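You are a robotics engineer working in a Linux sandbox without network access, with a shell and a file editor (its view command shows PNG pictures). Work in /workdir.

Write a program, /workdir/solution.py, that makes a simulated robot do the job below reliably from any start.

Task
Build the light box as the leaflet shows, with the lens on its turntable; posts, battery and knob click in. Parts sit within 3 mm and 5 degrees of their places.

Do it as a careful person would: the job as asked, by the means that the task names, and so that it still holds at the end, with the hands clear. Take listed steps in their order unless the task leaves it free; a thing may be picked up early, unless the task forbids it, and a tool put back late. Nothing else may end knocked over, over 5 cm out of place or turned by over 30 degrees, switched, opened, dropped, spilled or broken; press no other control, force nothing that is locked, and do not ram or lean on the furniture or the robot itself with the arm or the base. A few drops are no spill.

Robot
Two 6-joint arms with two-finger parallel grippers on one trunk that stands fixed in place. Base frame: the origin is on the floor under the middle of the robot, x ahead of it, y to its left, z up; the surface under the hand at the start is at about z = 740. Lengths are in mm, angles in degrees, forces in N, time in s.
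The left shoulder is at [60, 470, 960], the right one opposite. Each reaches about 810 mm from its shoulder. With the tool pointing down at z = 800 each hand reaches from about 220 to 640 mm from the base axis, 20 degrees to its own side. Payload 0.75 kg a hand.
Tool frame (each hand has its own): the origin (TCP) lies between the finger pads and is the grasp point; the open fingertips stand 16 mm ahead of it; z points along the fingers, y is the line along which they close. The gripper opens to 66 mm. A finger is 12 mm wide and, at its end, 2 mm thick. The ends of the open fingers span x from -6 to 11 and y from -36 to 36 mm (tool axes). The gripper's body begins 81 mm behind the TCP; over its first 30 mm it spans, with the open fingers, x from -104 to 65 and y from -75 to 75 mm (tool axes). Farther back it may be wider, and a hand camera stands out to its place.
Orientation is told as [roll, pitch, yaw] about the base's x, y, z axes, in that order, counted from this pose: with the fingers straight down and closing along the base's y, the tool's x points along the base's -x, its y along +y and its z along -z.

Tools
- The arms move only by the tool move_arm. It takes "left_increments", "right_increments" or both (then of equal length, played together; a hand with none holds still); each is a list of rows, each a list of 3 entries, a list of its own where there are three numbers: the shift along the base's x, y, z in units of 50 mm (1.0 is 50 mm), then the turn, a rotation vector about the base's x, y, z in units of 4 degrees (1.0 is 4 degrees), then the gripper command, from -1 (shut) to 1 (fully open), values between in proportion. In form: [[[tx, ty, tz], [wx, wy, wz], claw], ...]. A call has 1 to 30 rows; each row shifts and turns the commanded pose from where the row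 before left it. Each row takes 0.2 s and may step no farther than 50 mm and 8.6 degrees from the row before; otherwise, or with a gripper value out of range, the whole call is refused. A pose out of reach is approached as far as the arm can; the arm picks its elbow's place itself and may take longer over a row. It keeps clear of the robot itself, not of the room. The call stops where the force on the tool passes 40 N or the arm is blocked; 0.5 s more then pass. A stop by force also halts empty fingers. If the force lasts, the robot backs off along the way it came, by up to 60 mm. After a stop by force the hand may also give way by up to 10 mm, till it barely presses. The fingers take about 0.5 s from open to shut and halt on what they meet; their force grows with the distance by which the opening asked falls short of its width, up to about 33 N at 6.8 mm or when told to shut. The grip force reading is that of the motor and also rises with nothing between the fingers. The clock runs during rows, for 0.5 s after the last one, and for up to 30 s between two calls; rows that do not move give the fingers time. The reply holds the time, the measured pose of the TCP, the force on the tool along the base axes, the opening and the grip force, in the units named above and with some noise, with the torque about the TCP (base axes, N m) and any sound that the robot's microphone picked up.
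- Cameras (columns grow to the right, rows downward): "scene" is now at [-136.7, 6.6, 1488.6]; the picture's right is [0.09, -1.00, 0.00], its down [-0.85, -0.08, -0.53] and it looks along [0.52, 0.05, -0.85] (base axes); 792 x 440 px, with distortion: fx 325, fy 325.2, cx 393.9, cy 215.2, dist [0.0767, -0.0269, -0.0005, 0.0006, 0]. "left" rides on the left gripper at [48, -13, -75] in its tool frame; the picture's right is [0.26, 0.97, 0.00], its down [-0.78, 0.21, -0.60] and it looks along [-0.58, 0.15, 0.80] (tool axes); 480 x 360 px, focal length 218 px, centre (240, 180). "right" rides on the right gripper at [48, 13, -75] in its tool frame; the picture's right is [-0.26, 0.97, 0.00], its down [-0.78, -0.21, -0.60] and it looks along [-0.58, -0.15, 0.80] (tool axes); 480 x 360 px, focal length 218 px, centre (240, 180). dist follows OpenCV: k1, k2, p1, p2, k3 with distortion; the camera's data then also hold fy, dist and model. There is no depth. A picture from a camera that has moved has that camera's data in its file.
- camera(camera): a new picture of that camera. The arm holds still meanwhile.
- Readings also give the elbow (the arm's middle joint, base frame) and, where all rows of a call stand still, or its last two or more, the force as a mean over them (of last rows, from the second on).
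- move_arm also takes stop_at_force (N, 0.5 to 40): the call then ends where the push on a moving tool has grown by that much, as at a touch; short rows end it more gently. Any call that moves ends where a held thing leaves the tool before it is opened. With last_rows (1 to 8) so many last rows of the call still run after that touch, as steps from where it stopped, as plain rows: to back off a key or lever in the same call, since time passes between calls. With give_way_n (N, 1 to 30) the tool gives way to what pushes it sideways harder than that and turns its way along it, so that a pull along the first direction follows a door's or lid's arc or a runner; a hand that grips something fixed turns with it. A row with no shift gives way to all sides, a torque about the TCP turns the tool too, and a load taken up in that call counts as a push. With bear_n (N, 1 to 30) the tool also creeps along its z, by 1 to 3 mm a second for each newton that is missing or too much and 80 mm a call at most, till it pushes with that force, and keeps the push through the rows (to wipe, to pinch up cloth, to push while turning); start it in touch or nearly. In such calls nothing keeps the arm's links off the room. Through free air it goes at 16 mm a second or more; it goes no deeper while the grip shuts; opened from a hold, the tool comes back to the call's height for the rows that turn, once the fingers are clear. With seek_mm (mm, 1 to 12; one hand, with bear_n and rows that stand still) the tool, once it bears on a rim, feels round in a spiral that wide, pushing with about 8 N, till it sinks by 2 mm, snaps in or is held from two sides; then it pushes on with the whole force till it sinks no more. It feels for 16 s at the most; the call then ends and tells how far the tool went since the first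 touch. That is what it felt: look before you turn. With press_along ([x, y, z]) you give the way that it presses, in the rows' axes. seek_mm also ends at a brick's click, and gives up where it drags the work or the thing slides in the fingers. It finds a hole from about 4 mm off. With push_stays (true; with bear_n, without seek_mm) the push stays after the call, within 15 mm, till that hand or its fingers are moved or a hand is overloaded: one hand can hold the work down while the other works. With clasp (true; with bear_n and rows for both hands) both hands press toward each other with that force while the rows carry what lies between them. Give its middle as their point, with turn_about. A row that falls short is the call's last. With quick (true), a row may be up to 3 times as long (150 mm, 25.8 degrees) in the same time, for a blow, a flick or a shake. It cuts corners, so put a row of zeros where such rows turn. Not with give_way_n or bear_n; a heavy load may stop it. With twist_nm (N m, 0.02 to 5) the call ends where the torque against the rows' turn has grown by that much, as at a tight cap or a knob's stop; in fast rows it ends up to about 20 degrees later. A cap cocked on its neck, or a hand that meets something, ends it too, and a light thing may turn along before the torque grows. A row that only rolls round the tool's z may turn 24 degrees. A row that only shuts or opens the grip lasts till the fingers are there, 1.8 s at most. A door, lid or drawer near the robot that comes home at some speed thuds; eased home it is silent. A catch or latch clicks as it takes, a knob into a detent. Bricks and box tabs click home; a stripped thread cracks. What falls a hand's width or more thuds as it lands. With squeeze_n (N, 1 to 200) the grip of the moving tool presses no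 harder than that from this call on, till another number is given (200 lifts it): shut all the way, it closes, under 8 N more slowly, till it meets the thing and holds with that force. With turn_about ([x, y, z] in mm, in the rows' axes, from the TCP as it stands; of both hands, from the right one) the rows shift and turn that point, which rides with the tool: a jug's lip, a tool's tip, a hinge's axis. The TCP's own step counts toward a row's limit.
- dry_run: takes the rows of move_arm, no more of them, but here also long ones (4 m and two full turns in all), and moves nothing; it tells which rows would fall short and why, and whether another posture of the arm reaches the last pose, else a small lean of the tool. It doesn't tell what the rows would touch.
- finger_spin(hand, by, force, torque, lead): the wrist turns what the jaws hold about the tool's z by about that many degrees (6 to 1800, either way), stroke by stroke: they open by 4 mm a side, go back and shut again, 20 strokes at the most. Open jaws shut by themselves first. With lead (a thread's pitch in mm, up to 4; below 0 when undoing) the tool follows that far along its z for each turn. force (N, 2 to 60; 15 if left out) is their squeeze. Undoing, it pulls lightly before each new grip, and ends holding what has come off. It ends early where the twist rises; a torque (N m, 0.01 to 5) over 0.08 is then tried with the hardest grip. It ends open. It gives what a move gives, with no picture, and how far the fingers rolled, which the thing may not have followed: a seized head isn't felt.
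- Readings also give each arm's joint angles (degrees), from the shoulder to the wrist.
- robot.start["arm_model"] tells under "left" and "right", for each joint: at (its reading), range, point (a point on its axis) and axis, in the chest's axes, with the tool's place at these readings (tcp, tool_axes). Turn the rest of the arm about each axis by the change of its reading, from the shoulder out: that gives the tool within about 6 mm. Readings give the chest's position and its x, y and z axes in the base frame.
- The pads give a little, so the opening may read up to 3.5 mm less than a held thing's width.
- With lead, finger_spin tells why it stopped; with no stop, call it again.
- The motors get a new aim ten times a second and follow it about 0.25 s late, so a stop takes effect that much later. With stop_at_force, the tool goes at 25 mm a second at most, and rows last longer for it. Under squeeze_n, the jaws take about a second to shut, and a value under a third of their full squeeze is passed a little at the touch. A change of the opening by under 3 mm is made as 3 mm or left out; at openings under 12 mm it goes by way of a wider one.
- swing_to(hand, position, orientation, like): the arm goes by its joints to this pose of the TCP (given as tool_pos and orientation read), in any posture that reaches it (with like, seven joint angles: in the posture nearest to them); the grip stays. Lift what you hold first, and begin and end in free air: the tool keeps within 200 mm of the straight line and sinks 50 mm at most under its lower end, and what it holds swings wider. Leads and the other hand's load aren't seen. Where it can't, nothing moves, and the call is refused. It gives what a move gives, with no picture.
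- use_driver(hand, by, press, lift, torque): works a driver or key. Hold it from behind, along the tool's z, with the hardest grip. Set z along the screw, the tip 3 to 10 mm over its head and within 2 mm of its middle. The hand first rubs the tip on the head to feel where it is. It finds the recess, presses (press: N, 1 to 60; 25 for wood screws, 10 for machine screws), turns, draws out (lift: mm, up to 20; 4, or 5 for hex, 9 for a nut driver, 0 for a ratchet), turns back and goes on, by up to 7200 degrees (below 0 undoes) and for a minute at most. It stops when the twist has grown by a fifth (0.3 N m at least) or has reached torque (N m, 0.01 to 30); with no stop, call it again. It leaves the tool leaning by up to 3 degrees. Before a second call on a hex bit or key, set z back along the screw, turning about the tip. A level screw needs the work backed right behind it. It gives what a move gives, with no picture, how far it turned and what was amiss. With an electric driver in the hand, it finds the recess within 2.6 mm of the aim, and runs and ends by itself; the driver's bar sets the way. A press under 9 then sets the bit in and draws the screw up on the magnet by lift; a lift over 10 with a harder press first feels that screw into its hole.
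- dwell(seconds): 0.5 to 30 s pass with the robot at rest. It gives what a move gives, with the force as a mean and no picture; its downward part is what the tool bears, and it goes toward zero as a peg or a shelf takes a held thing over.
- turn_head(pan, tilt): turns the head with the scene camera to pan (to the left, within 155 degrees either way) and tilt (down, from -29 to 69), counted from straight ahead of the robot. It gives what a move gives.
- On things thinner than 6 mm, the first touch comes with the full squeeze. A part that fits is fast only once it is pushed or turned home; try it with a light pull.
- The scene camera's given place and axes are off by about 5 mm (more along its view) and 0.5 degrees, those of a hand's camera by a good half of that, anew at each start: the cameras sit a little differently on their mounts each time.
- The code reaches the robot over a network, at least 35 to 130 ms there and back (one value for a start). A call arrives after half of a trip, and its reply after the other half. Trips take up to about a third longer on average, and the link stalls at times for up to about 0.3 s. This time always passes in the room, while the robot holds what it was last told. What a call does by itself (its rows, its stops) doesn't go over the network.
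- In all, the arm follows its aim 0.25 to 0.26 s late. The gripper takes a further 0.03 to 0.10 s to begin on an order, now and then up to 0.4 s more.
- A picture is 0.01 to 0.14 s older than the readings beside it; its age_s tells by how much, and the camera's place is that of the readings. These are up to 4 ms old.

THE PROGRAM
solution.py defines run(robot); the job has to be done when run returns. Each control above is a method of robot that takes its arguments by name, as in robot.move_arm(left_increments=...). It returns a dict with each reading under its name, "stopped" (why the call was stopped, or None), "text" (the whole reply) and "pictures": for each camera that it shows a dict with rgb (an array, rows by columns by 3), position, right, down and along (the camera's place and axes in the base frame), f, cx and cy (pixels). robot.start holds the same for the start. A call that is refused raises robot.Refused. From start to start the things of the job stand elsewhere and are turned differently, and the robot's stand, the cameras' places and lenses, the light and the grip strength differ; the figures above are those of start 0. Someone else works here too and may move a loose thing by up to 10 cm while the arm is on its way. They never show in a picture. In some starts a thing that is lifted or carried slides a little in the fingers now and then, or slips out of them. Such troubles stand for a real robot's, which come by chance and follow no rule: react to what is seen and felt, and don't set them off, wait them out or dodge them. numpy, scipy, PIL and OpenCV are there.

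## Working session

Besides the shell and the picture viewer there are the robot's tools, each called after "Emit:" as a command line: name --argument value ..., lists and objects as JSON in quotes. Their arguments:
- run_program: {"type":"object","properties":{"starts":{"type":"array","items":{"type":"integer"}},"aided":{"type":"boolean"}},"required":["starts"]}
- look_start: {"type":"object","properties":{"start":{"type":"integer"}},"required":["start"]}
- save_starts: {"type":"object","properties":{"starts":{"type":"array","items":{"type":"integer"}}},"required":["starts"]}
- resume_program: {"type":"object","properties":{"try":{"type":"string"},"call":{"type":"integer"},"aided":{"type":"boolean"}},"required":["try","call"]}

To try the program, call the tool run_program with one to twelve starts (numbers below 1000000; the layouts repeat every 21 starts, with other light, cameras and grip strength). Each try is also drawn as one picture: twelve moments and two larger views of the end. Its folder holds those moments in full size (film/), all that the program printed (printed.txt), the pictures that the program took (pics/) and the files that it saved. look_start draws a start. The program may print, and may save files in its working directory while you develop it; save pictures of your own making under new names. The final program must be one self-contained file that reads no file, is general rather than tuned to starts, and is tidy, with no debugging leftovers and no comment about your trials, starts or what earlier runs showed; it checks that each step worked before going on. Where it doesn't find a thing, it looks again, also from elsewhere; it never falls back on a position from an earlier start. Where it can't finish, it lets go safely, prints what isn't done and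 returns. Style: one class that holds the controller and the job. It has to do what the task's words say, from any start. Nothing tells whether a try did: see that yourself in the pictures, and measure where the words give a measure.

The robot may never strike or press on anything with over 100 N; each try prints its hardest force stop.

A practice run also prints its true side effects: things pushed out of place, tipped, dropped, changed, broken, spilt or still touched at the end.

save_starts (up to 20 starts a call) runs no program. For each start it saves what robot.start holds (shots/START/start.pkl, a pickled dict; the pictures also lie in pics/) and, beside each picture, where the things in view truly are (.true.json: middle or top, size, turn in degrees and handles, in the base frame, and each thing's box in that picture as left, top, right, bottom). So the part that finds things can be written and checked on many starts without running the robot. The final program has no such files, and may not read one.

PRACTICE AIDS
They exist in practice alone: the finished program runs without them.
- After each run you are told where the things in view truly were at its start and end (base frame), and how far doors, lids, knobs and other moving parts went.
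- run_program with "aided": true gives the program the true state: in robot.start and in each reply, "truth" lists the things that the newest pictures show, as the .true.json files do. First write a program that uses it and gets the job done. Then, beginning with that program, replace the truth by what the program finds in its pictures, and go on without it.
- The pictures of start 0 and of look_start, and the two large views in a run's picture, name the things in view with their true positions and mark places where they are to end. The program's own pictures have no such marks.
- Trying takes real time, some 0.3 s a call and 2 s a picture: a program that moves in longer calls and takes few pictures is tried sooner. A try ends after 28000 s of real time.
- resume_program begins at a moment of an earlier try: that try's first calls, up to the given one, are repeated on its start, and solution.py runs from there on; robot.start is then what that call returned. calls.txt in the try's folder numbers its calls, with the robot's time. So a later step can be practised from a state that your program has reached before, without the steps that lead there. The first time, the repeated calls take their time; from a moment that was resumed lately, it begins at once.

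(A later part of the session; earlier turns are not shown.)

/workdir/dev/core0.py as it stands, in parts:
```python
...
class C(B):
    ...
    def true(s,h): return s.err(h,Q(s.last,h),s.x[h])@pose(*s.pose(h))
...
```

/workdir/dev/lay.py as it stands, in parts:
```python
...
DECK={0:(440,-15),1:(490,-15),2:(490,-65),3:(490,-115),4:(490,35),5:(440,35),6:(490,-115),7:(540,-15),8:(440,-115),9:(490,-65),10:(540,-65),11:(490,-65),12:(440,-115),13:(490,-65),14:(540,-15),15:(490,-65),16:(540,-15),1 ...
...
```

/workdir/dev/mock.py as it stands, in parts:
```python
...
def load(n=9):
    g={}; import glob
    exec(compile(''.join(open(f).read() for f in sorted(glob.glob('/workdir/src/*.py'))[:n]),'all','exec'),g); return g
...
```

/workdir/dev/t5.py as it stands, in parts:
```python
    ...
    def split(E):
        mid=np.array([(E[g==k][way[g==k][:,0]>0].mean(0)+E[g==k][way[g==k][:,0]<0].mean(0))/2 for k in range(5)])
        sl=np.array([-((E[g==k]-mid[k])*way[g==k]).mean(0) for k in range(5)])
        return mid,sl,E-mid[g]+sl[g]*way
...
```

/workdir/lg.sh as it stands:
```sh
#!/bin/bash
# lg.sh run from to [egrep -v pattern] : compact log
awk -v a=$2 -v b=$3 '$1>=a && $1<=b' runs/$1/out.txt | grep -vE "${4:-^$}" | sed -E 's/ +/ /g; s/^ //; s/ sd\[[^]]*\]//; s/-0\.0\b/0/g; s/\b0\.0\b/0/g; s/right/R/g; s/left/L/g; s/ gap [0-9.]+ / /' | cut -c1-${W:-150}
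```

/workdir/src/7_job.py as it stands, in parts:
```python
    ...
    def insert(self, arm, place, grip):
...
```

```bash
cd /workdir; wc -l runs/013_*/out.txt; ./lg.sh 013_start12 0 400 'fit . deck|fit (left|right) deck' | head -330
```

```text
  2490 runs/013_start0/out.txt
   177 runs/013_start12/out.txt
   206 runs/013_start17/out.txt
   220 runs/013_start7/out.txt
  3093 total
1 4 new keys {"L joints allow a turn about the tool's z of"} [[180.0, -160.0]]
2 6 new keys {"R joints allow a turn about the tool's z of"} [[160.0, -180.0]]
4 7 new keys {'taken'} ['']
4 7 fit scene deck n235 met1.00 chi1 [-6.2 3.0 5.9 0.1 -0.2 0] 
4 7 > take_stock
4 7 > park L R
5 7 fit scene deck n235 met1.00 chi0 [0 0 0.1 0 0 0] 
5 7 detect lens 0.47 [-96.0 -389.0 3.0] yaw0
5 7 detect light bar 0.89 [57.0 -365.0 -13.5] yaw0
5 7 detect light bar 0.90 [60.0 -311.0 -13.5] yaw178
5 7 detect battery 0.72 [180.0 -32.0 -7.0] yaw122
5 7 detect knob 0.73 [189.0 -134.0 -11.0] yaw0
5 7 detect rail 0.83 [60.0 -206.0 -14.0] yaw180
5 7 detect rail 0.78 [63.0 -422.0 -22.0] yaw5
5 7 detect turntable 0.61 [-150.0 -221.0 -1.2] yaw0
5 7 > calibrate L
7 19 travel L [52 41 55 3 52 -138] err [2.9 -1.0 0]
8 19 fit L fingers n45 met0.82 chi3 [3.4 0.1 -2.2 0 0 0.1] 
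9 25 travel L [88 42 75 -61 74 6] err [-2.4 2.3 -5.1]
10 25 fit L fingers n45 met0.98 chi0 [0 0 -0.1 0 0 0.1] 
12 33 travel L [68 47 44 -12 58 125] err [1.5 -2.0 4.6]
13 33 fit L fingers n45 met0.98 chi0 [0 0 0 0 0 0] 
13 33 > park L
14 38 > calibrate R
15 43 travel R [24 1 118 17 44 -89] err [2.5 -0.3 -0.1]
16 43 fit R fingers n46 met0.98 chi2 [-0.5 -1.2 2.3 -0.1 -0.2 0] 
18 51 travel R [71 16 126 -91 44 -119] err [-0.1 -1.0 0]
19 51 fit R fingers n46 met0.96 chi0 [0 0 0 0 -0.1 0] 
21 64 travel R [15 53 57 50 95 55] err [0.6 1.2 -1.5]
22 64 fit R fingers n46 met0.98 chi0 [0 0 0 0 0 0] 
22 64 > park R
23 68 calib L [-1.1 -0.1 0.3 0.9 0 -0.3] [-0.1 -0.3 0.1 0 -0.1 0] [-1.25 1.36 3.89 0.07 0.16 -0.14]
23 68 calib R [-0.1 0 0.1 2.2 -3.2 -1.3] [0.2 0 0.1 0 0 0] [1.27 1.19 -2.37 0.27 -0.18 -0.07]
23 68 deck [445.8 -110.3 768.7 0 0 0.8]
23 68 ===== 4 post deck [445.8 -110.3 768.7 0 0 0.8]
23 68 > pick cost1.4 pad[-0 -0 105] way[0.00 0.50 -0.87]
24 69 new keys {'R_mean force', 'L_mean force'} [[3.77, 1.05, 2.01], [0.34, -0.11, -0.04]]
24 69 gap R 36.0 -> 36.0
25 74 travel R [55 30 78 23 49 -47] err [2.1 -0.4 -1.9]
26 74 fit R post n125 met0.73 chi5 [0.7 -0.5 -1.4 0 -0.2 3.5] err[3.6 3.1 3.2] tilt0
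27 76 slide R [339.4 39.6 901.6] short [2.4 -1.1 0] F [-3 -5 0] 
27 76 settle R 1 err [-2.38 1.08 0.01] [0.01 0.11 -0.07]
28 77 slide R [338.6 51.6 880.8] short [0.6 0.6 -0.6] F [-4 -6 0] 
29 78 gap R 0 -> 19.4
30 80 slide R [338.6 51.6 920.8] short [0.3 0.4 -1.1] F [1 1 -4] feet[-105.0 164.1 22.4]
31 80 fit R post n80 met0.85 chi2 [0.9 2.0 -2.0 0 -0.5 -0.1] err[4.6 3.9 1.1] tilt1
31 80 > insert R
32 86 travel R [35 26 87 -23 44 47] err [-1.8 0.4 0.6]
33 86 fit R post n97 met0.88 chi1 [0.3 0.2 0.3 0.6 -0.2 -0.4] err[8.1 5.6 1.8] tilt0
33 86 uncertainty 1.39
33 86 > watch R
34 92 travel L [43 51 49 23 40 -110] err [-0.5 1.1 -2.9]
35 92 fit L post n92 met0.86 chi2 [0.4 -0.8 0.2 -0.6 0 0] err[7.6 6.1 1.4] tilt0
35 92 uncertainty 0.97
35 92 > watch R
36 97 travel L [45 62 45 55 37 -31] err [4.3 -1.6 1.1]
37 97 fit L post n148 met0.91 chi3 [1.6 0 -0.5 0.1 0 0.2] err[8.0 4.6 0.9] tilt0
37 97 uncertainty 0.61
37 97 > watch R
38 102 travel L [71 52 59 -59 33 116] err [-4.6 0.6 1.7]
39 102 fit L post n150 met0.83 chi2 [-0.8 0 0.4 -0.1 0.1 0] err[7.8 4.8 1.7] tilt0
40 104 slide R [540.0 -205.1 910.4] short [-0.9 -1.6 2.3] F [-5 -3 -1] feet[95.1 -93.0 6.7]
41 104 fit L post n150 met0.88 chi1 [0 0.1 -0.2 0 0.1 -0.1] err[8.3 5.1 1.5] tilt1
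42 105 slide R [540.0 -205.1 904.9] short [0 0.5 -2.8] F [6 4 -2] feet[95.3 -95.7 6.3]
42 105 settle R 1 err [0.25 -0.64 2.77] [0.25 -0.11 0.35]
43 106 slide R [540.0 -205.1 903.2] short [-0.8 -0.2 3.1] F [0 -0 2] feet[95.7 -95.3 -1.3]
44 107 slide R [540.0 -205.1 895.6] short [-0.7 0 2.4] F [2 1 2] feet[95.4 -95.5 -8.2]
45 108 slide R [540.0 -205.1 885.4] short [-2.2 0 -1.1] F [1 1 8] feet[98.7 -95.2 -14.8]
46 110 bear 12 feet[98.5 -95.7 -14.5] F [2 1 18] gap 19.3
47 111 new keys {'heard'} ['snap']
47 111 bear 20 feet[96.1 -96.3 -15.6] F [-1 -1 25] gap 19.3
48 112 bear 28 feet[96.2 -96.7 -15.5] F [2 0 33] gap 19.4
49 113 bear 36 feet[95.8 -97.1 -16.0] F [-0 -2 34] gap 19.4
51 115 gap R 36.0 -> 36.2
52 117 slide R [517.5 -206.0 923.6] short [-0.9 2.3 -2.2] F [6 4 -1] 
53 117 fit L post n173 met0.75 chi2 [-1.0 0.4 0.1 -0.4 0.5 -1.7] err[9.4 4.0 1.0] tilt0
54 117 fit R post n105 met0.89 chi2 [0.6 -0.2 0.1 -0.1 -0.2 0.6] err[9.4 4.1 1.1] tilt0
54 117 SEATED post [1.0 1.4 0.1 -0.3 0 -1.0]
54 117 ===== 5 post deck [446.7 -111.2 768.9 0 0 0.7]
54 117 > pick cost1.4 pad[0 0 105] way[0.00 0.61 -0.79]
54 117 > park L
56 128 travel R [57 37 71 29 44 -50] err [-1.3 1.7 -2.6]
57 128 fit R post n168 met0.64 chi14 [-0.2 -0.5 -1.4 0.4 -0.2 7.1] err[3.5 1.6 3.2] tilt0
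58 130 slide R [340.6 93.9 899.4] short [-0.2 0.4 -0.8] F [-5 -7 -0] 
58 130 settle R 1 err [0.16 -0.40 0.84] [-0.02 -0.06 -0.27]
59 132 slide R [338.7 108.5 880.4] short [-1.5 0.2 -0.3] F [-5 -7 2] 
60 133 gap R 0 -> 19.3
61 134 slide R [338.7 108.5 920.4] short [-1.2 0.8 0.3] F [0 0 -4] feet[-102.8 224.2 21.0]
62 134 fit R post n93 met0.68 chi4 [-0.9 3.3 -1.4 -0.1 0.6 0.3] err[4.4 4.8 1.4] tilt0
62 134 > insert R
63 141 travel R [52 53 40 -32 65 60] err [-0.2 -0.6 -1.1]
64 141 fit R post n85 met0.79 chi1 [-0.2 -1.0 -0.1 -0.7 0 0.4] err[7.5 4.6 0.6] tilt1
64 141 uncertainty 1.65
64 141 > watch R
65 148 travel L [29 40 58 23 59 -137] err [2.6 -1.4 1.9]
66 148 fit L post n49 met0.71 chi0 [0 -0.1 0.1 0 0 0] err[8.1 5.6 1.0] tilt0
66 148 fit L post n168 met0.74 chi4 [0.5 -1.5 0.4 0.1 -0.1 0] err[6.1 6.1 1.4] tilt1
66 148 uncertainty 0.67
66 148 > watch R
68 159 travel L [73 42 105 -122 60 -112] err [-2.7 -1.2 -2.0]
69 159 fit L post unseen
69 159 fit L post n75 met0.93 chi1 [-0.3 0.1 0.3 0 0.1 0] err[5.9 5.6 1.2] tilt1
69 159 uncertainty 0.35
70 160 slide R [534.2 -14.3 909.6] short [0.2 -0.7 -0.5] F [-6 -7 -1] feet[95.2 95.9 9.5]
71 160 fit L post n70 met0.94 chi0 [-0.1 0 0.1 0 0 0] err[5.1 6.4 1.6] tilt0
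72 162 slide R [534.1 -14.3 904.2] short [-0.2 -1.9 -5.1] F [8 11 -2] feet[96.1 97.4 8.6]
73 163 slide R [534.1 -14.3 909.2] short [0.9 -1.9 -2.9] F [7 8 -3] feet[94.3 98.5 11.4]
74 164 slide R [534.1 -14.3 904.2] short [1.7 -0.6 3.3] F [0 2 2] feet[92.7 96.0 0.2]
75 165 slide R [534.1 -14.3 909.2] short [0.1 -1.5 -5.3] F [-1 -2 -3] feet[94.5 97.1 13.8]
76 166 slide R [534.1 -14.3 904.2] short [-0.8 -0.9 2.9] F [1 4 2] feet[95.5 95.3 0.6]
76 166 settle R 5 err [0.46 0.34 -2.93] [0.18 0.15 -0.17]
77 168 slide R [534.1 -14.3 896.7] short [-1.5 -1.7 -3.4] F [9 11 -0] feet[97.1 97.0 -0.5]
78 169 bear 6 feet[91.2 93.6 -9.7] F [3 3 4] gap 19.3
79 170 slide R [534.1 -14.3 884.7] short [0.4 -0.8 -1.5] F [-1 0 5] feet[94.8 95.5 -14.5]
80 171 bear 12 feet[95.5 95.0 -14.5] F [4 5 17] gap 19.3
81 172 bear 20 feet[95.5 94.3 -14.6] F [0 2 22] gap 19.3
82 174 bear 28 feet[96.2 93.9 -15.1] F [0 -0 30] gap 19.3
83 175 bear 36 feet[82.6 91.7 -46.2] F [4 4 20] gap 19.3
85 177 gap R 36.0 -> 36.1
86 179 slide R [499.1 -13.1 890.5] short [-1.6 1.6 -4.8] F [6 9 -2] 
87 179 fit L post n119 met0.50 chi4 [-2.5 0.5 0 -0.4 0.7 -0.6] err[-3.6 5.2 -29.3] tilt0
88 179 fit R post n103 met0.49 chi4 [-0.7 0.8 1.7 -0.4 0.4 -0.7] err[-2.2 5.2 -27.8] tilt0
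88 179 NOT SEATED post [-0.1 -7.3 -28.7 -2.6 -0.2 -1.8]
88 179 ## TROUBLE the post is not home
88 179 > recover
88 179 > pick cost1.3 pad[-0 0 105] way[0.00 0.71 -0.71]
88 179 > park L
91 200 travel R [59 45 60 35 40 -52] err [-2.1 0.1 7.0]
92 200 fit R post n137 met0.68 chi8 [0.1 -0.7 -1.5 0 -0.1 5.0] err[2.6 2.2 3.2] tilt0
93 201 slide R [339.6 151.4 897.0] short [0.4 0.5 1.2] F [-5 -9 1] 
93 201 settle R 1 err [-0.48 -0.52 -1.17] [-0.41 0.13 0.22]
94 203 slide R [337.9 168.3 880.0] short [-0.7 1.1 1.5] F [-6 -8 1] 
95 204 gap R 0 -> 19.4
96 206 slide R [337.9 168.3 919.9] short [-0.4 -1.0 -1.1] F [-0 1 -4] feet[-103.9 288.4 24.0]
97 206 fit R post n77 met0.43 REJECT chi1 [-1.3 -1.8 -1.4 -1.1 0.5 -0.1] err[4.0 2.0 3.0] tilt0
97 206 > insert R
97 206 ## TROUBLE no free way for the R arm
97 206 > recover
97 206 > insert R
97 206 ## TROUBLE no free way for the R arm
97 206 > recover
97 206 > insert R
97 206 ## TROUBLE no free way for the R arm
97 206 > recover
97 206 Traceback (most recent call last):
97 206 END
```

View /workdir/start0/pics/000_scene.png

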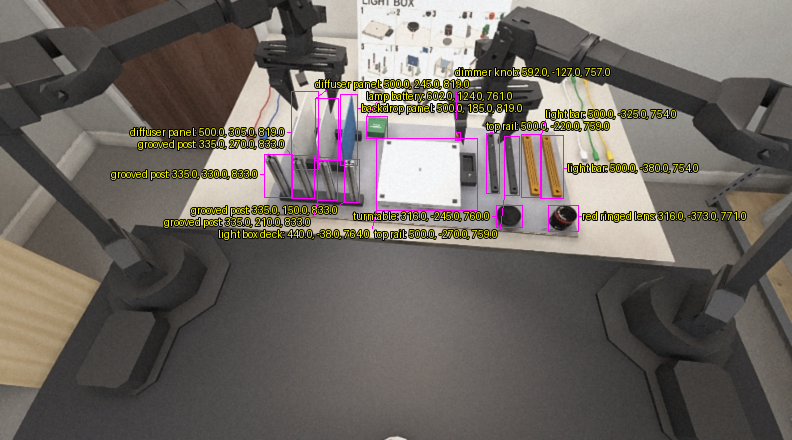

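```bash
cd /workdir; for r in 013_start0 013_start7 013_start12 013_start17; do echo $r; ls $r 2>/dev/null; ls runs/$r; ls -l --time-style=full-iso runs/$r/st | awk '{print $7,$9}' | sort | sed -n '2p;$p'; tail -1 runs/$r/out.txt; done; nproc; free -g; head -20 runs/013_start12/calls.txt | cut -c1-200
```

```text
013_start0
bear.pkl
calls.txt
film
film.png
out.txt
ov
pics
printed.txt
solution.py
st
19:48:52.095859691 004.pkl
23:30:38.554037078 end_1404.pkl
1404  3827  END
013_start7
bear.pkl
calls.txt
film
film.png
out.txt
ov
pics
printed.txt
solution.py
st
19:48:51.293475800 004.pkl
20:00:50.453506133 end_114.pkl
 114   250  END
013_start12
bear.pkl
calls.txt
film
film.png
out.txt
ov
pics
printed.txt
solution.py
st
19:48:48.666504678 004.pkl
19:59:47.409503474 end_097.pkl
  97   206  END
013_start17
bear.pkl
calls.txt
film
film.png
out.txt
ov
pics
printed.txt
solution.py
st
19:48:53.133165333 004.pkl
20:01:22.977507504 end_113.pkl
 113   208  END
2
               total        used        free      shared  buff/cache   available
Mem:               3           0           3           0           0           3
Swap:              0           0           0
1 3.8 s move_arm
2 6.2 s move_arm
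3 7.3 s turn_head
4 7.4 s camera
5 7.7 s camera
6 17.9 s move_arm
7 19.4 s move_arm
8 19.5 s camera
9 24.9 s move_arm
10 24.9 s camera
11 31.7 s move_arm
12 32.9 s move_arm
13 33.0 s camera
14 38.2 s move_arm
15 43.1 s move_arm
16 43.2 s camera
17 50.0 s move_arm
18 51.0 s move_arm
19 51.1 s camera
20 58.2 s move_arm
```

```bash
cd /workdir; ./lg.sh 013_start17 23 400 'fit (left|right) deck|> park|> watch|uncert' | head -130
```

```text
23 57 slide R [336.6 -11.9 902.2] short [-0.3 -0.9 1.0] F [-3 -5 -0] 
23 57 settle R 1 err [0.31 0.88 -0.98] [0.36 0.18 0.12]
24 59 slide R [335.9 -0.1 881.4] short [-0.1 0.2 -1.3] F [-2 -4 1] 
25 60 gap R 0 -> 19.4
26 62 slide R [335.9 -0.1 921.3] short [-0.8 -1.1 -1.0] F [0 0 -3] feet[-103.7 164.9 20.9]
27 62 fit R post n100 met0.71 chi1 [-0.1 -0.3 -1.6 -0.9 0.1 0.1] err[0.4 2.1 1.5] tilt0
27 62 > insert R
28 67 travel R [30 20 97 -24 39 46] err [-2.4 -1.1 -1.7]
29 67 fit R post n95 met0.78 chi3 [0.1 1.6 1.1 2.1 -0.2 -0.4] err[0.7 0.8 2.7] tilt1
30 74 travel L [42 42 57 23 41 -110] err [2.2 -2.2 -0.8]
31 74 fit L post n110 met0.85 chi2 [0.2 -0.7 -1.4 -0.4 0 0.1] err[0 -1.2 1.9] tilt2
32 78 travel L [66 57 46 -36 39 17] err [0.2 0.3 -2.0]
33 78 fit L post n148 met0.95 chi1 [0.2 0 0 -0.1 -0.1 -0.1] err[0.2 -1.6 1.5] tilt2
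34 83 travel L [73 63 47 -79 29 160] err [-0.4 1.1 -1.4]
35 83 fit L post n117 met0.85 chi1 [-0.5 0 0.3 0 0 0] err[-0.1 -1.6 1.2] tilt2
36 84 slide R [534.9 -261.2 911.0] short [-1.4 0.1 0.4] F [-5 -3 -0] feet[96.1 -93.7 8.6]
37 84 fit L post n123 met0.85 chi1 [-0.1 0.1 0.1 0 0 0] err[0.3 -1.4 1.8] tilt1
38 86 slide R [534.8 -261.2 905.5] short [-0.3 1.2 1.8] F [1 -0 2] feet[95.0 -97.0 1.8]
39 87 slide R [534.8 -261.2 910.5] short [0.2 0.3 -2.3] F [1 1 -3] feet[94.7 -95.7 10.8]
40 88 slide R [534.8 -261.2 905.5] short [0.9 0.6 -0.7] F [0 -0 1] feet[94.3 -96.2 4.2]
41 89 slide R [534.8 -261.2 910.5] short [-0.3 -0.6 -1.0] F [0 2 -4] feet[95.5 -94.1 9.5]
42 90 slide R [534.8 -261.2 905.5] short [-0.6 0.4 -0.3] F [0 -1 1] feet[95.5 -95.6 3.8]
42 90 settle R 5 err [0.49 -0.61 0.25] [0.32 0.04 0.37]
43 92 slide R [534.8 -261.2 901.2] short [-0.4 -0.3 0.2] F [1 0 1] feet[95.8 -94.6 -0.9]
44 93 slide R [534.8 -261.2 896.6] short [-0.4 -0.2 -0.1] F [0 1 3] feet[96.1 -94.6 -5.3]
45 94 slide R [534.8 -261.2 891.3] short [0 0.5 -0.1] F [1 1 2] feet[95.9 -95.2 -10.5]
46 95 slide R [534.8 -261.2 886.0] short [-0.9 -0.6 -2.0] F [-4 -3 1] feet[96.4 -94.3 -14.0]
47 96 bear 12 feet[95.7 -94.7 -15.1] F [0 -1 15] gap 19.4
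48 98 bear 20 feet[95.7 -94.9 -15.3] F [0 0 21] gap 19.4
49 99 new keys {'heard'} ['snap']
49 99 bear 28 feet[96.0 -95.1 -16.1] F [1 0 29] gap 19.4
50 100 bear 36 feet[95.9 -95.2 -16.4] F [4 1 32] gap 19.4
52 102 gap R 36.0 -> 36.3
53 104 slide R [513.3 -261.5 925.0] short [0.8 -1.3 0] F [5 3 -2] 
54 104 fit L post n137 met0.77 chi1 [0.6 0.8 0.3 -0.4 -0.1 -1.2] err[1.8 -1.9 1.0] tilt0
55 104 fit R post n143 met0.68 chi5 [-0.8 -1.2 0.8 0.6 -0.2 0] err[-0.3 -1.0 2.0] tilt0
55 104 SEATED post [0.1 0.2 0.5 0.3 -0.3 -1.6]
55 104 ===== 5 post deck [439.6 -165.7 769.4 0 0 -0.1]
55 104 > pick cost1.4 pad[0 -0 105] way[0.00 0.50 -0.87]
57 116 travel R [56 31 77 22 48 -45] err [0.3 -0.1 2.1]
58 116 fit R post n169 met0.58 chi4 [0.8 -0.8 0.4 0.4 -0.2 3.2] err[0.3 -1.2 4.6] tilt0
59 118 slide R [335.8 44.8 902.8] short [-1.4 -1.7 1.0] F [-3 -6 0] 
59 118 settle R 1 err [1.47 1.77 -0.98] [0.12 -0.44 -0.27]
60 119 slide R [335.3 57.0 882.1] short [-1.5 0.2 0.6] F [-4 -6 2] 
61 120 gap R 0 -> 19.4
62 122 slide R [335.3 57.0 922.1] short [0.6 2.0 0.8] F [1 0 -4] feet[-104.9 222.3 21.4]
63 122 fit R post n95 met0.69 chi1 [-0.5 1.8 -1.4 0.9 0 -0.1] err[1.0 0.2 2.8] tilt0
63 122 > insert R
64 127 travel R [47 44 54 -23 63 54] err [0.2 3.3 0.5]
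65 127 fit R post n94 met0.81 chi1 [0.7 2.1 -0.4 0.2 -0.2 0.1] err[1.9 -0.9 2.0] tilt1
66 135 travel L [72 40 83 -73 41 143] err [2.6 -1.2 2.1]
67 135 fit L post n121 met0.93 chi1 [0 0.2 0 -0.1 -0.1 -0.1] err[-0.2 -0.6 1.5] tilt0
67 135 fit L post n119 met0.87 chi3 [-1.3 -0.2 -0.4 -0.2 0.3 0] err[1.8 -0.7 1.7] tilt1
69 144 travel L [17 30 85 80 61 68] err [2.0 2.1 -2.7]
70 144 fit L post n29 met0.69 chi0 [-0.1 0.1 0 0 0 0] err[-0.3 -0.8 1.7] tilt0
70 144 fit L post n102 met0.68 chi5 [0.3 -1.9 0.1 -0.5 0.1 0] err[1.3 -0.8 2.7] tilt1
71 145 slide R [532.3 -70.8 911.1] short [1.2 2.3 -0.7] F [7 8 -2] feet[93.0 92.6 9.7]
72 145 fit L post n109 met0.75 chi1 [0.2 -0.3 -0.1 -0.1 0 0] err[0.5 -1.1 2.4] tilt1
73 146 slide R [532.3 -70.8 905.6] short [-0.6 1.1 1.9] F [-0 0 1] feet[95.0 93.8 1.6]
74 148 slide R [532.3 -70.8 910.6] short [1.1 0.1 -1.2] F [0 1 -4] feet[94.0 95.2 9.7]
75 149 slide R [532.3 -70.8 905.6] short [0.6 0.7 0.9] F [1 0 0] feet[95.2 93.5 2.6]
76 150 slide R [532.3 -70.8 910.6] short [0.7 -1.7 -3.1] F [0 0 -4] feet[94.2 96.8 11.6]
77 151 slide R [532.3 -70.8 905.6] short [0.1 -1.8 1.3] F [-0 0 2] feet[95.2 97.0 2.2]
78 152 slide R [532.3 -70.8 910.6] short [0.6 -0.4 -1.0] F [1 1 -4] feet[94.3 96.1 9.5]
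79 153 slide R [532.3 -70.8 905.6] short [1.1 0.8 3.6] F [-3 -2 2] feet[93.3 93.8 -0.1]
79 153 settle R 7 err [-1.67 -1.16 -3.62] [0.21 0.26 0.09]
80 155 slide R [532.3 -70.8 897.5] short [-0.4 -0.1 -4.7] F [-0 0 5] feet[95.8 95.0 0.1]
81 156 bear 6 feet[95.4 94.2 0] F [-1 -2 8] gap 19.4
82 157 bear 12 feet[95.6 94.0 -0.1] F [2 2 15] gap 19.4
83 158 bear 18 feet[95.2 93.2 -0.4] F [-2 -2 18] gap 19.4
84 160 slide R [532.3 -70.8 916.1] short [-0.7 -0.2 -2.7] F [1 2 -4] feet[95.8 95.7 16.7]
85 160 fit R post n115 met0.65 chi0 [0.2 0.6 0.3 0.3 -0.1 0.1] err[1.2 0.4 2.8] tilt1
86 160 fit L post n111 met0.72 chi7 [0 -1.7 -0.1 -1.0 0.1 0.2] err[0.8 0.3 2.8] tilt1
88 172 travel L [74 43 88 -84 61 26] err [-0.8 -0.6 0.2]
89 172 fit L post n179 met0.82 chi0 [0.1 0 0 0 0 0] err[-0.1 -0.8 1.6] tilt0
89 172 fit L post n119 met0.92 chi1 [0.3 0 0 0 0 -0.3] err[0.8 -1.2 2.8] tilt1
90 173 slide R [532.2 -70.6 910.8] short [-2.2 -0.3 -1.0] F [-0 0 2] feet[97.1 95.5 10.0]
91 173 fit L post n122 met0.91 chi1 [0.1 0 -0.1 0 0 -0.3] err[1.3 -1.2 2.4] tilt1
92 174 slide R [532.2 -70.5 905.2] short [0.8 1.1 -1.4] F [6 8 -1] feet[94.8 94.1 4.9]
92 174 settle R 1 err [-0.26 -0.94 1.37] [-0.03 -0.26 0.09]
93 175 slide R [532.2 -70.5 902.1] short [-0.2 -1.1 -0.4] F [-6 -7 -1] feet[95.6 96.8 0.8]
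94 177 slide R [532.2 -70.5 898.0] short [-0.6 -0.3 -2.2] F [0 -1 2] feet[95.9 95.4 -1.5]
95 178 bear 6 feet[90.1 92.9 -10.0] F [2 2 3] gap 19.4
96 179 slide R [532.2 -70.5 885.7] short [-0.2 -0.7 -1.5] F [-3 -1 4] feet[95.3 94.9 -14.5]
97 180 bear 12 feet[96.2 93.6 -16.0] F [-3 -3 16] gap 19.4
98 181 bear 20 feet[96.2 93.6 -16.1] F [1 2 24] gap 19.4
99 182 bear 28 feet[96.3 93.5 -16.2] F [-0 -0 30] gap 19.4
100 184 bear 36 feet[87.3 91.2 -39.3] F [4 3 23] gap 19.2
102 186 gap R 36.0 -> 36.3
103 188 slide R [506.6 -69.3 902.7] short [0 -0.1 -2.0] F [6 7 -1] 
104 188 fit L post n180 met0.61 chi17 [-4.7 3.2 -0.1 0.3 1.7 -0.7] err[-2.1 0.6 -22.2] tilt0
105 188 fit R post n127 met0.54 chi1 [-0.2 -0.4 0.3 0.1 0.1 -0.5] err[-2.5 0.7 -21.9] tilt0
105 188 NOT SEATED post [-1.1 -2.7 -23.5 -1.4 0.2 -1.7]
105 188 ## TROUBLE the post is not home
105 188 > recover
105 188 > pick cost1.3 pad[0 -0 105] way[0.00 0.61 -0.79]
107 202 travel R [58 37 69 28 44 -47] err [-2.4 -2.1 4.5]
108 202 fit R post n135 met0.64 chi5 [0.2 -2.2 0 0.7 -0.2 2.0] err[0.4 -2.1 4.3] tilt0
109 204 slide R [335.7 99.7 900.4] short [-0.8 -1.5 -2.3] F [-5 -6 0] 
109 204 settle R 1 err [0.82 1.45 2.30] [0.08 0.03 -0.08]
110 205 slide R [335.3 114.5 881.6] short [-1.5 1.0 -0.2] F [-4 -6 0] 
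111 206 gap R 0 -> 19.4
112 208 slide R [335.3 114.5 921.6] short [0.2 0.2 0.6] F [1 0 -3] feet[-104.9 283.9 21.0]
113 208 fit R post n72 met0.74 chi1 [-0.5 2.3 -1.7 0.4 0.1 -0.3] err[1.7 0.2 1.9] tilt0
113 208 > insert R
113 208 ## TROUBLE no free way for the R arm
113 208 > recover
113 208 > insert R
113 208 ## TROUBLE no free way for the R arm
113 208 > recover
113 208 > insert R
113 208 ## TROUBLE no free way for the R arm
113 208 > recover
113 208 Traceback (most recent call last):
113 208 END
```

```bash
cd /workdir; ./lg.sh 013_start7 22 400 'fit (left|right) deck|> park|> watch|uncert' | head -150
```

```text
22 68 calib L [0.5 0.1 -0.3 0.3 -2.1 2.0] [-0.2 -0.3 0 0.1 -0.1 0] [0.63 -0.17 0.82 0.26 0.12 -0.18]
22 68 calib R [-0.3 0.3 -0.5 -0.7 1.1 1.4] [-0.4 -0.2 0.2 -0.2 -0.1 0] [-0.44 -0.28 4.11 0.36 -0.01 -0.09]
22 68 deck [542.1 -19.9 769.2 0 0 -0.6]
22 68 ===== 0 turntable deck [542.1 -19.9 769.2 0 0 -0.6]
22 68 > examine turntable
23 72 travel R [16 11 127 33 36 -72] err [2.2 -0.9 -0.7]
24 72 detect turntable 0.81 [-138.0 -249.5 -1.2] yaw0
24 72 fit R turntable n59 met0.80 chi4 [0.8 0.7 -1.1 -0.1 0 0] err[-1.2 -5.0 7.2] tilt0
24 72 > pick cost1.9 pad[-0 0 19] way[0.00 0.38 -0.92]
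25 74 travel R [18 19 118 34 40 -98] err [1.7 0.9 0.6]
26 74 fit R turntable n73 met0.85 chi2 [0.4 0.4 -0.5 0 0 0] err[-1.2 -4.7 7.0] tilt0
27 76 slide R [401.8 -276.9 799.1] short [1.3 1.4 0.5] F [2 0 1] 
27 76 settle R 1 err [-1.31 -1.41 -0.54] [0.11 0.04 0.04]
28 78 slide R [401.8 -267.8 776.9] short [-0.9 -0.7 -0.1] F [-3 -1 3] 
29 79 new keys {'R_mean force', 'L_mean force'} [[-3.27, -1.41, 1.72], [0.77, -0.14, -0.25]]
29 79 gap R 0 -> 56.3
30 81 slide R [401.9 -267.8 801.8] short [-0.2 -0.9 -0.1] F [-1 0 -4] feet[-137.1 -249.5 4.0]
31 81 fit R turntable n53 met0.89 chi0 [0 0.6 0.2 0.2 -0.1 0] err[-0.8 -4.2 6.9] tilt0
31 81 > insert R
32 85 travel R [43 59 41 1 57 -2] err [-2.0 -0.3 -2.9]
33 85 fit R turntable n52 met0.92 chi0 [0 -0.1 0 -0.1 0 0] err[2.6 -4.9 5.7] tilt0
34 91 travel L [62 25 108 -78 30 72] err [-0.5 -1.6 -2.8]
35 91 fit L turntable n83 met0.90 chi0 [0 -0.1 0.1 0 0.1 0] err[2.7 -4.8 5.8] tilt0
36 92 slide R [542.4 -19.7 819.6] short [-0.4 1.2 -0.4] F [-8 -7 -1] feet[0.4 -1.0 22.4]
37 92 fit L turntable n83 met0.88 chi0 [0 -0.1 0.1 0 0 0] err[3.5 -5.1 5.1] tilt0
38 94 slide R [542.4 -19.7 814.2] short [-1.0 -1.0 -1.5] F [-5 -6 1] feet[1.0 1.1 18.0]
39 95 slide R [542.4 -19.7 819.2] short [-0.8 -1.1 -4.0] F [3 2 -3] feet[0.9 1.2 25.5]
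40 96 slide R [542.4 -19.7 814.2] short [1.1 0.5 4.8] F [-4 -4 0] feet[-1.1 -0.8 11.7]
41 97 slide R [542.4 -19.7 819.2] short [-0.8 -1.6 -5.8] F [3 5 -3] feet[0.9 1.8 27.3]
42 98 slide R [542.4 -19.7 814.2] short [0.4 -0.1 0.6] F [-2 -1 1] feet[-0.6 0.1 15.9]
42 98 settle R 5 err [-0.64 0.10 -0.57] [-0.21 0.24 0.34]
43 100 slide R [542.4 -19.7 809.1] short [0.3 -0.5 -0.1] F [1 2 1] feet[-0.1 0.3 11.5]
44 101 slide R [542.4 -19.7 804.7] short [-0.4 -0.4 -1.1] F [-0 0 1] feet[0.5 0.3 8.1]
45 102 slide R [542.4 -19.7 800.9] short [-0.1 0.2 -1.2] F [-2 0 2] feet[0.2 -0.3 4.4]
46 103 slide R [542.4 -19.7 799.7] short [-0.8 -0.5 -2.6] F [-6 -7 2] feet[1.0 0.6 4.6]
47 104 bear 6 feet[0 -0.3 2.1] F [5 4 5] gap 56.3
48 106 slide R [542.4 -19.7 798.2] short [-0.2 -0.1 -1.3] F [2 0 1] feet[0.1 0.2 1.8]
50 107 gap R 66.0 -> 65.9
51 109 slide R [530.8 -32.1 841.5] short [-1.4 -1.0 -5.7] F [7 8 -2] 
52 109 fit L turntable n84 met0.93 chi1 [-0.3 -0.4 -1.3 0 0.1 -0.2] err[2.0 -4.9 6.2] tilt0
53 109 fit R turntable n69 met0.94 chi6 [0.7 -0.5 -0.6 -0.3 0.3 -0.3] err[2.5 -5.5 5.6] tilt0
53 109 SEATED turntable [0.6 -0.4 -1.9 -0.4 0.7 -0.5]
53 109 ===== 1 lens deck [542.4 -19.9 768.8 0 0 -0.6]
53 109 > examine lens
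54 116 travel R [30 48 72 -25 97 -125] err [-0.7 0.5 1.1]
55 116 detect lens 0.56 [-117.0 -344.0 3.0] yaw0
55 116 fit R lens n102 met0.69 chi10 [-12.9 -2.7 0.3 0 0.1 -0.1] err[-0.6 -3.9 1.1] tilt0
55 116 > pick cost1.5 pad[0 0 36] way[0.33 -0.19 -0.92]
56 117 gap R 65.0 -> 65.9
58 127 travel R [30 10 128 -35 36 88] err [-0.2 -1.4 -1.9]
59 127 fit R lens n96 met0.70 chi0 [-0.8 0 -0.3 0 0 0] err[-0.8 -3.9 0.9] tilt0
60 128 slide R [401.1 -360.1 816.7] short [-0.6 -2.1 -0.1] F [-4 -2 2] 
60 128 settle R 1 err [0.64 2.18 0.07] [-0.54 -0.15 -0.05]
61 130 slide R [409.0 -364.8 794.5] short [-0.1 -0.4 -0.5] F [-3 -1 2] 
62 131 gap R 0 -> 47.2
63 133 slide R [409.0 -364.8 819.5] short [1.2 1.1 0.2] F [0 -0 -5] feet[-131.1 -347.3 4.3]
64 133 fit R lens n39 met0.67 chi1 [1.2 -0.6 1.3 -0.7 -1.2 0] err[-1.0 -4.2 1.9] tilt0
64 133 > insert R
65 138 travel R [43 59 36 0 64 -2] err [-0.4 0.2 -3.6]
66 138 fit R lens n38 met0.66 chi0 [0.3 -0.2 -0.3 -0.5 -0.6 0] err[2.5 -4.8 0.6] tilt2
67 142 travel L [60 23 110 -90 36 12] err [1.4 1.1 2.3]
68 142 fit L lens n45 met0.78 chi2 [-0.9 0.8 -1.3 1.0 1.4 0.1] err[3.2 -4.4 -0.6] tilt2
69 143 slide R [542.1 -20.0 850.5] short [-0.6 0.5 -0.9] F [10 10 -3] feet[1.1 -0.5 35.9]
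70 143 fit L lens n44 met0.80 chi0 [0 0 -0.1 0.1 0.1 0] err[3.1 -5.3 -0.3] tilt0
71 144 slide R [542.0 -20.1 845.1] short [1.0 0 1.1] F [1 1 1] feet[-1.0 0.1 28.4]
71 144 settle R 1 err [-0.98 0.10 -1.10] [-0.07 -0.07 0.13]
72 145 slide R [542.0 -20.1 841.6] short [-1.1 -1.3 -0.9] F [-7 -8 -2] feet[1.1 1.3 26.9]
73 146 slide R [542.0 -20.1 840.1] short [-1.1 -0.6 -1.2] F [10 10 -4] feet[1.3 0.5 25.7]
75 148 gap R 65.0 -> 65.1
76 150 slide R [531.3 -30.8 887.8] short [-0.3 -0.5 0.1] F [9 8 -1] 
77 150 fit L lens n79 met0.87 chi1 [0.4 -0.1 -0.5 -0.5 0.5 0] err[2.5 -4.6 0.2] tilt0
78 150 fit R lens n92 met0.61 chi1 [-0.3 -0.2 -0.4 -0.1 -0.1 0.3] err[2.7 -5.0 -0.1] tilt0
78 150 SEATED lens [1.1 -1.2 -1.1 -0.7 0.4 0.4]
78 150 ===== 2 knob deck [542.2 -19.7 769.0 0 0 -0.6]
78 150 > examine knob
80 160 travel L [35 49 47 -10 53 122] err [0.1 -1.8 -0.5]
81 160 detect knob 1.00 [165.0 166.0 -11.0] yaw0
81 160 fit L knob n51 met0.90 chi0 [-1.0 0 -0.3 0 0 0] err[4.4 -7.0 0.9] tilt0
81 160 > move_board [375.0 22.2]
83 166 gap L 0 -> 0
84 171 travel L [51 58 43 -6 71 38] err [-0.3 -1.6 1.3]
85 173 slide L [458.9 10.7 785.8] short [1.4 -3.4 -1.4] F [-8 9 10] 
89 184 slide L [272.3 74.9 782.2] short [-0.7 0.5 -1.9] F [0 -0 -4] 
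89 184 > take_stock
91 189 fit scene deck n235 met0.34 REJECT chi11 [56.4 -56.1 0 0 0 0.1] 
91 189 detect light bar 0.85 [234.0 -422.0 -21.5] yaw178
91 189 detect light bar 0.81 [234.0 -371.0 -21.5] yaw178
91 189 detect battery 0.00 
91 189 detect knob 0.38 [222.0 -65.0 -19.0] yaw0
91 189 detect rail 0.69 [237.0 -314.0 -22.0] yaw11
91 189 detect rail 0.45 [240.0 -185.0 -22.0] yaw177
92 197 travel L [55 29 98 -0 54 40] err [1.8 -1.0 0.3]
93 198 slide L [314.3 112.4 785.4] short [0.2 0.3 1.3] F [1 -1 1] 
96 203 slide L [306.6 96.7 794.4] short [-0.8 1.2 -0.5] F [-0 -0 -3] 
96 203 > take_stock
98 207 fit scene deck n235 met0.34 REJECT chi8 [63.2 -41.8 0 0 0 0.1] 
98 207 detect light bar 0.90 [240.0 -410.0 -21.5] yaw0
98 207 detect light bar 0.86 [243.0 -356.0 -21.5] yaw0
98 207 detect battery 0.00 
98 207 detect knob 0.31 [231.0 -38.0 -19.0] yaw0
98 207 detect rail 0.76 [249.0 -299.0 -22.0] yaw8
98 207 detect rail 0.57 [267.0 -251.0 -22.0] yaw180
98 207 > examine knob
99 215 travel R [36 53 65 23 30 -29] err [13.7 -5.2 14.0]
100 215 detect knob 0.00 
100 215 detect knob 0.00 
100 215 ## TROUBLE the knob is not where it was
100 215 > recover
100 215 > search knob
100 215 > take_stock
102 220 fit scene deck n235 met0.33 REJECT chi8 [63.2 -41.8 0 0 0 0.1] 
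102 220 detect battery 0.00 
102 220 detect knob 0.32 [231.0 -20.0 -19.0] yaw0
102 220 > examine knob
103 225 travel L [37 56 59 20 33 -25] err [-1.3 0.9 -0.9]
104 225 detect knob 0.00 
104 225 detect knob 0.00 
104 225 ## TROUBLE the knob is not where it was
104 225 > recover
104 225 > search knob
104 225 > take_stock
107 231 fit scene deck n235 met0.33 REJECT chi8 [63.2 -41.7 0 0 0 0.1] 
107 231 detect battery 0.00 
107 231 detect knob 0.33 [234.0 -17.0 -19.0] yaw0
107 231 > examine knob
108 236 travel L [37 56 59 20 33 -25] err [0.9 0.2 -2.0]
109 236 detect knob 0.00 
109 236 detect knob 0.00 
109 236 ## TROUBLE the knob is not where it was
109 236 > recover
109 236 > search knob
109 236 > take_stock
111 240 fit scene deck n235 met0.33 REJECT chi8 [63.2 -41.8 0 0 0 0.1] 
111 240 detect battery 0.00 
111 240 detect knob 0.29 [234.0 -38.0 -19.0] yaw0
112 246 travel L [33 47 51 -8 82 138] err [3.5 2.7 7.3]
113 246 detect knob 0.00 
114 250 !! stopped: stopped in row 13 (L hand): the arm was blocked (hand on something outside); the commanded pose is now the measured one sound: Non
114 250 new keys {'stopped in row 13 (L hand)', 'stops so far'} ['the arm was blocked (hand on something outside); the commanded pose is now the measu
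114 250 ## TROUBLE the L arm was stopped: stopped in row 13 (L hand): the arm was blocked (hand on something outside); the commanded pose is now the m
114 250 > recover
114 250 Traceback (most recent call last):
114 250 END
```

```bash
cd /workdir; cat tab.py; cat dev/lay.py; python3 - <<'E'
import json,glob,numpy as np,sys
sys.path.insert(0,'dev')
from lay import DECK
for n in range(21):
    T={}
    for f in glob.glob(f'shots/{n}/pics/*.true.json'):
        d=json.load(open(f)); d=d if isinstance(d,list) else d.get('things',d)
        for x in d:
            if 'centre' in x: T[(x['name'],tuple(np.round(x['centre'])))]=x
    dx,dy=DECK[n][:2]
    s=f'{n:2d} {dx},{dy}: '
    for nm in ('turntable','red ringed lens','dimmer knob','lamp battery'):
        for (a,c),x in T.items():
            if a==nm:
                r=min(np.hypot(c[0]-60,c[1]-470),np.hypot(c[0]-60,c[1]+470))
                s+=f"{nm.split()[-1][:4]}({c[0]-dx:.0f},{c[1]-dy:.0f},{c[2]-768:.0f}"+(f" r{r:.0f}" if 'm' in nm.split()[0][:3] else '')+(f" y{x['yaw']:.0f}" if 'batt' in nm else '')+(f" t{x['tilt']}" if x.get('tilt') else '')+') '
    s+=' | '+' '.join(sorted(f"{a[-3:]}{c[0]-dx:.0f},{c[1]-dy:.0f},{x['yaw']:.0f}" for (a,c),x in T.items() if a in('top rail','light bar')))
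    print(s)
E
```

```text
import json,pickle,sys
for s in map(int,sys.argv[1:]):
    th={}
    for c in ['scene','left','right']:
        try: d=json.load(open(f'shots/{s}/pics/000_{c}.true.json'))
        except Exception: continue
        for t in d['things']:
            th[(t['name'],tuple(t['centre']))]=t
    pan=[t for t in th.values() if t['name']=='backdrop panel'][0]
    dx,dy=pan['centre'][0]-60,pan['centre'][1]-200
    o='%d deck %d,%d y%d |'%(s,dx,dy,pan['yaw'])
    for k in sorted(th):
        t=th[k]; n=t['name']
        x,y=t['centre'][0]-dx,t['centre'][1]-dy
        if n=='light box deck' and x==0 and abs(y+22.5)<1: continue
        if n=='grooved post' and x==-105 and t['yaw']==-90: continue
        if 'panel' in n and x==60 and t['yaw']==0: continue
        o+=' %s(%d,%d,y%d%s)'%(n.split()[-1][:4],x,y,t['yaw'],',T%d'%t['tilt'] if t['tilt'] not in (0,90) else '')
    print(o)
from ortho import *
DECK={0:(440,-15),1:(490,-15),2:(490,-65),3:(490,-115),4:(490,35),5:(440,35),6:(490,-115),7:(540,-15),8:(440,-115),9:(490,-65),10:(540,-65),11:(490,-65),12:(440,-115),13:(490,-65),14:(540,-15),15:(490,-65),16:(540,-15),17:(440,-165),18:(440,-15),19:(540,-65),20:(490,-165)}
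if __name__=='__main__':
  ims=[]
  for s in range(21):
    p=pickle.load(open(f'shots/{s}/start.pkl','rb'))['pictures']['scene']; e=dict(pic=p,T=view(p).T)
    ims.append(ortho(e,pose([*DECK[s],740]),(-330,520),(-620,620),.42,50,.8,str(s)))
  tile(ims[:20],5,'pics/a.png')
 0 440,-15: turn(-124,-230,-8) lens(-124,-358,3) knob(152,-112,-11 r633) batt(162,139,-7 r643 y178 t90)  | ail60,-205,-90 ail60,-255,-90 bar60,-310,0 bar60,-365,0
 1 490,-15: turn(-177,-107,-12 t14) lens(-135,-331,3) knob(123,164,-11 r639) batt(181,-150,-7 r683 y55 t90)  | ail60,-205,-90 ail60,-255,-90 bar39,-415,13 bar60,-310,0
 2 490,-65: turn(-170,-205,-11 t20) lens(-125,-318,3) knob(155,113,-11 r721) batt(154,17,-7 r721 y-18 t90)  | ail60,-205,-90 ail60,-255,-90 bar60,-365,0 bar74,-324,179
 3 490,-115: turn(-176,9,-12 t15) lens(-122,-330,3) knob(180,-112,-11 r657) batt(173,-39,-7 r681 y-6 t90)  | ail60,-205,-90 ail60,-255,-90 bar100,-293,-179 bar60,-365,0
 4 490,35: turn(-175,-149,-12 t15) lens(-94,-385,3) batt(151,1,-7 r725 y-170 t90)  | ail60,-205,-90 ail66,-242,93 bar120,-389,-177 bar32,-311,179
 5 440,35: turn(-143,-266,-8) lens(-125,-391,3) knob(149,-16,-11 r695) batt(168,-118,-7 r671 y-110 t90)  | ail60,-205,-90 ail60,-255,-90 bar60,-310,0 bar78,-388,19
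 6 490,-115: turn(-166,-230,-10 t26) lens(-132,-311,3) knob(184,35,-11 r727) batt(64,150,-7 r658 y82 t90)  | ail60,-205,-90 ail60,-255,-90 bar109,-319,-3 bar60,-365,0
 7 540,-15: turn(-137,-248,-8) lens(-130,-346,3) knob(164,166,-11 r719) batt(154,-144,-7 r706 y137 t90)  | ail60,-205,-90 ail76,-255,99 bar60,-310,0 bar60,-365,0
 8 440,-115: turn(-138,-218,-8) lens(-96,-364,3) knob(193,224,-11 r677) batt(145,-40,-7 r612 y-106 t90)  | ail60,-205,-90 ail60,-255,-90 bar60,-310,0 bar72,-368,-1
 9 490,-65: turn(-177,-143,-12 t14) lens(-105,-285,3) knob(179,256,-11 r670) batt(77,155,-7 r634 y178 t90)  | ail60,-205,-90 ail60,-255,-90 bar-4,-415,-33 bar60,-310,0
10 540,-65: turn(-139,-376,-8) lens(-93,-276,3) batt(169,-103,-7 r716 y-156 t90)  | ail60,-205,-90 ail60,-255,-90 bar60,-310,0 bar60,-365,0
11 490,-65: turn(-167,-180,-10 t23) lens(-105,-300,3) knob(217,-237,-19 r668) batt(155,-64,-7 r677 y6 t90)  | ail60,-205,-90 ail60,-255,-90 bar60,-310,0 bar60,-365,0
12 440,-115: turn(-151,-219,-8) lens(-108,-378,3) knob(190,-134,-11 r611) batt(180,-30,-7 r647 y-108 t90)  | ail60,-205,-90 ail65,-421,96 bar60,-310,0 bar60,-365,0
13 490,-65: turn(-169,-151,-11 t20) lens(-105,-300,3) knob(70,154,-11 r629) batt(164,102,-7 r735 y-87 t90)  | ail60,-205,-90 ail60,-255,-90 bar-79,-396,7 bar60,-310,0
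14 540,-15: turn(-176,-8,-12 t15) lens(-105,-300,3) knob(83,137,-11 r662) batt(150,105,-7 r736 y173 t90)  | ail60,-205,-90 ail87,-263,-84 bar60,-310,0 bar60,-365,0
15 490,-65: turn(-173,-42,-11 t17) lens(-109,-387,3) knob(135,146,-11 r686) batt(168,-131,-7 r658 y122 t90)  | ail60,-205,-90 ail60,-255,-90 bar60,-310,0 bar60,-365,0
16 540,-15: turn(-178,-56,-12 t14) lens(-123,-310,3) knob(147,107,-11 r732) batt(157,-117,-7 r721 y90 t90)  | ail60,-205,-90 ail60,-255,-90 bar102,-387,-23 bar60,-310,0
17 440,-165: turn(-105,-215,-8) lens(-105,-300,3) knob(104,153,-11 r666) batt(154,-111,-7 r568 y13 t90)  | ail60,-205,-90 ail60,-255,-90 bar-77,-394,172 bar60,-310,0
18 440,-15: turn(-153,-267,-8) lens(-109,-371,3) knob(140,-6,-11 r687) batt(166,140,-7 r646 y-107 t90)  | ail60,-205,-90 ail60,-255,-90 bar111,-361,-2 bar60,-310,0
19 540,-65: turn(-172,-259,-11 t17) lens(-91,-395,3) batt(163,-147,-7 r693 y156 t90)  | ail60,-205,-90 ail60,-255,-90 bar60,-310,0 bar60,-365,0
20 490,-165: turn(-170,-133,-11 t19) lens(-95,-373,3) knob(211,-228,-15 r646 t26) batt(138,128,-7 r714 y-154 t90)  | ail147,-119,-180 ail60,-255,-90 bar60,-310,0 bar60,-365,0
```

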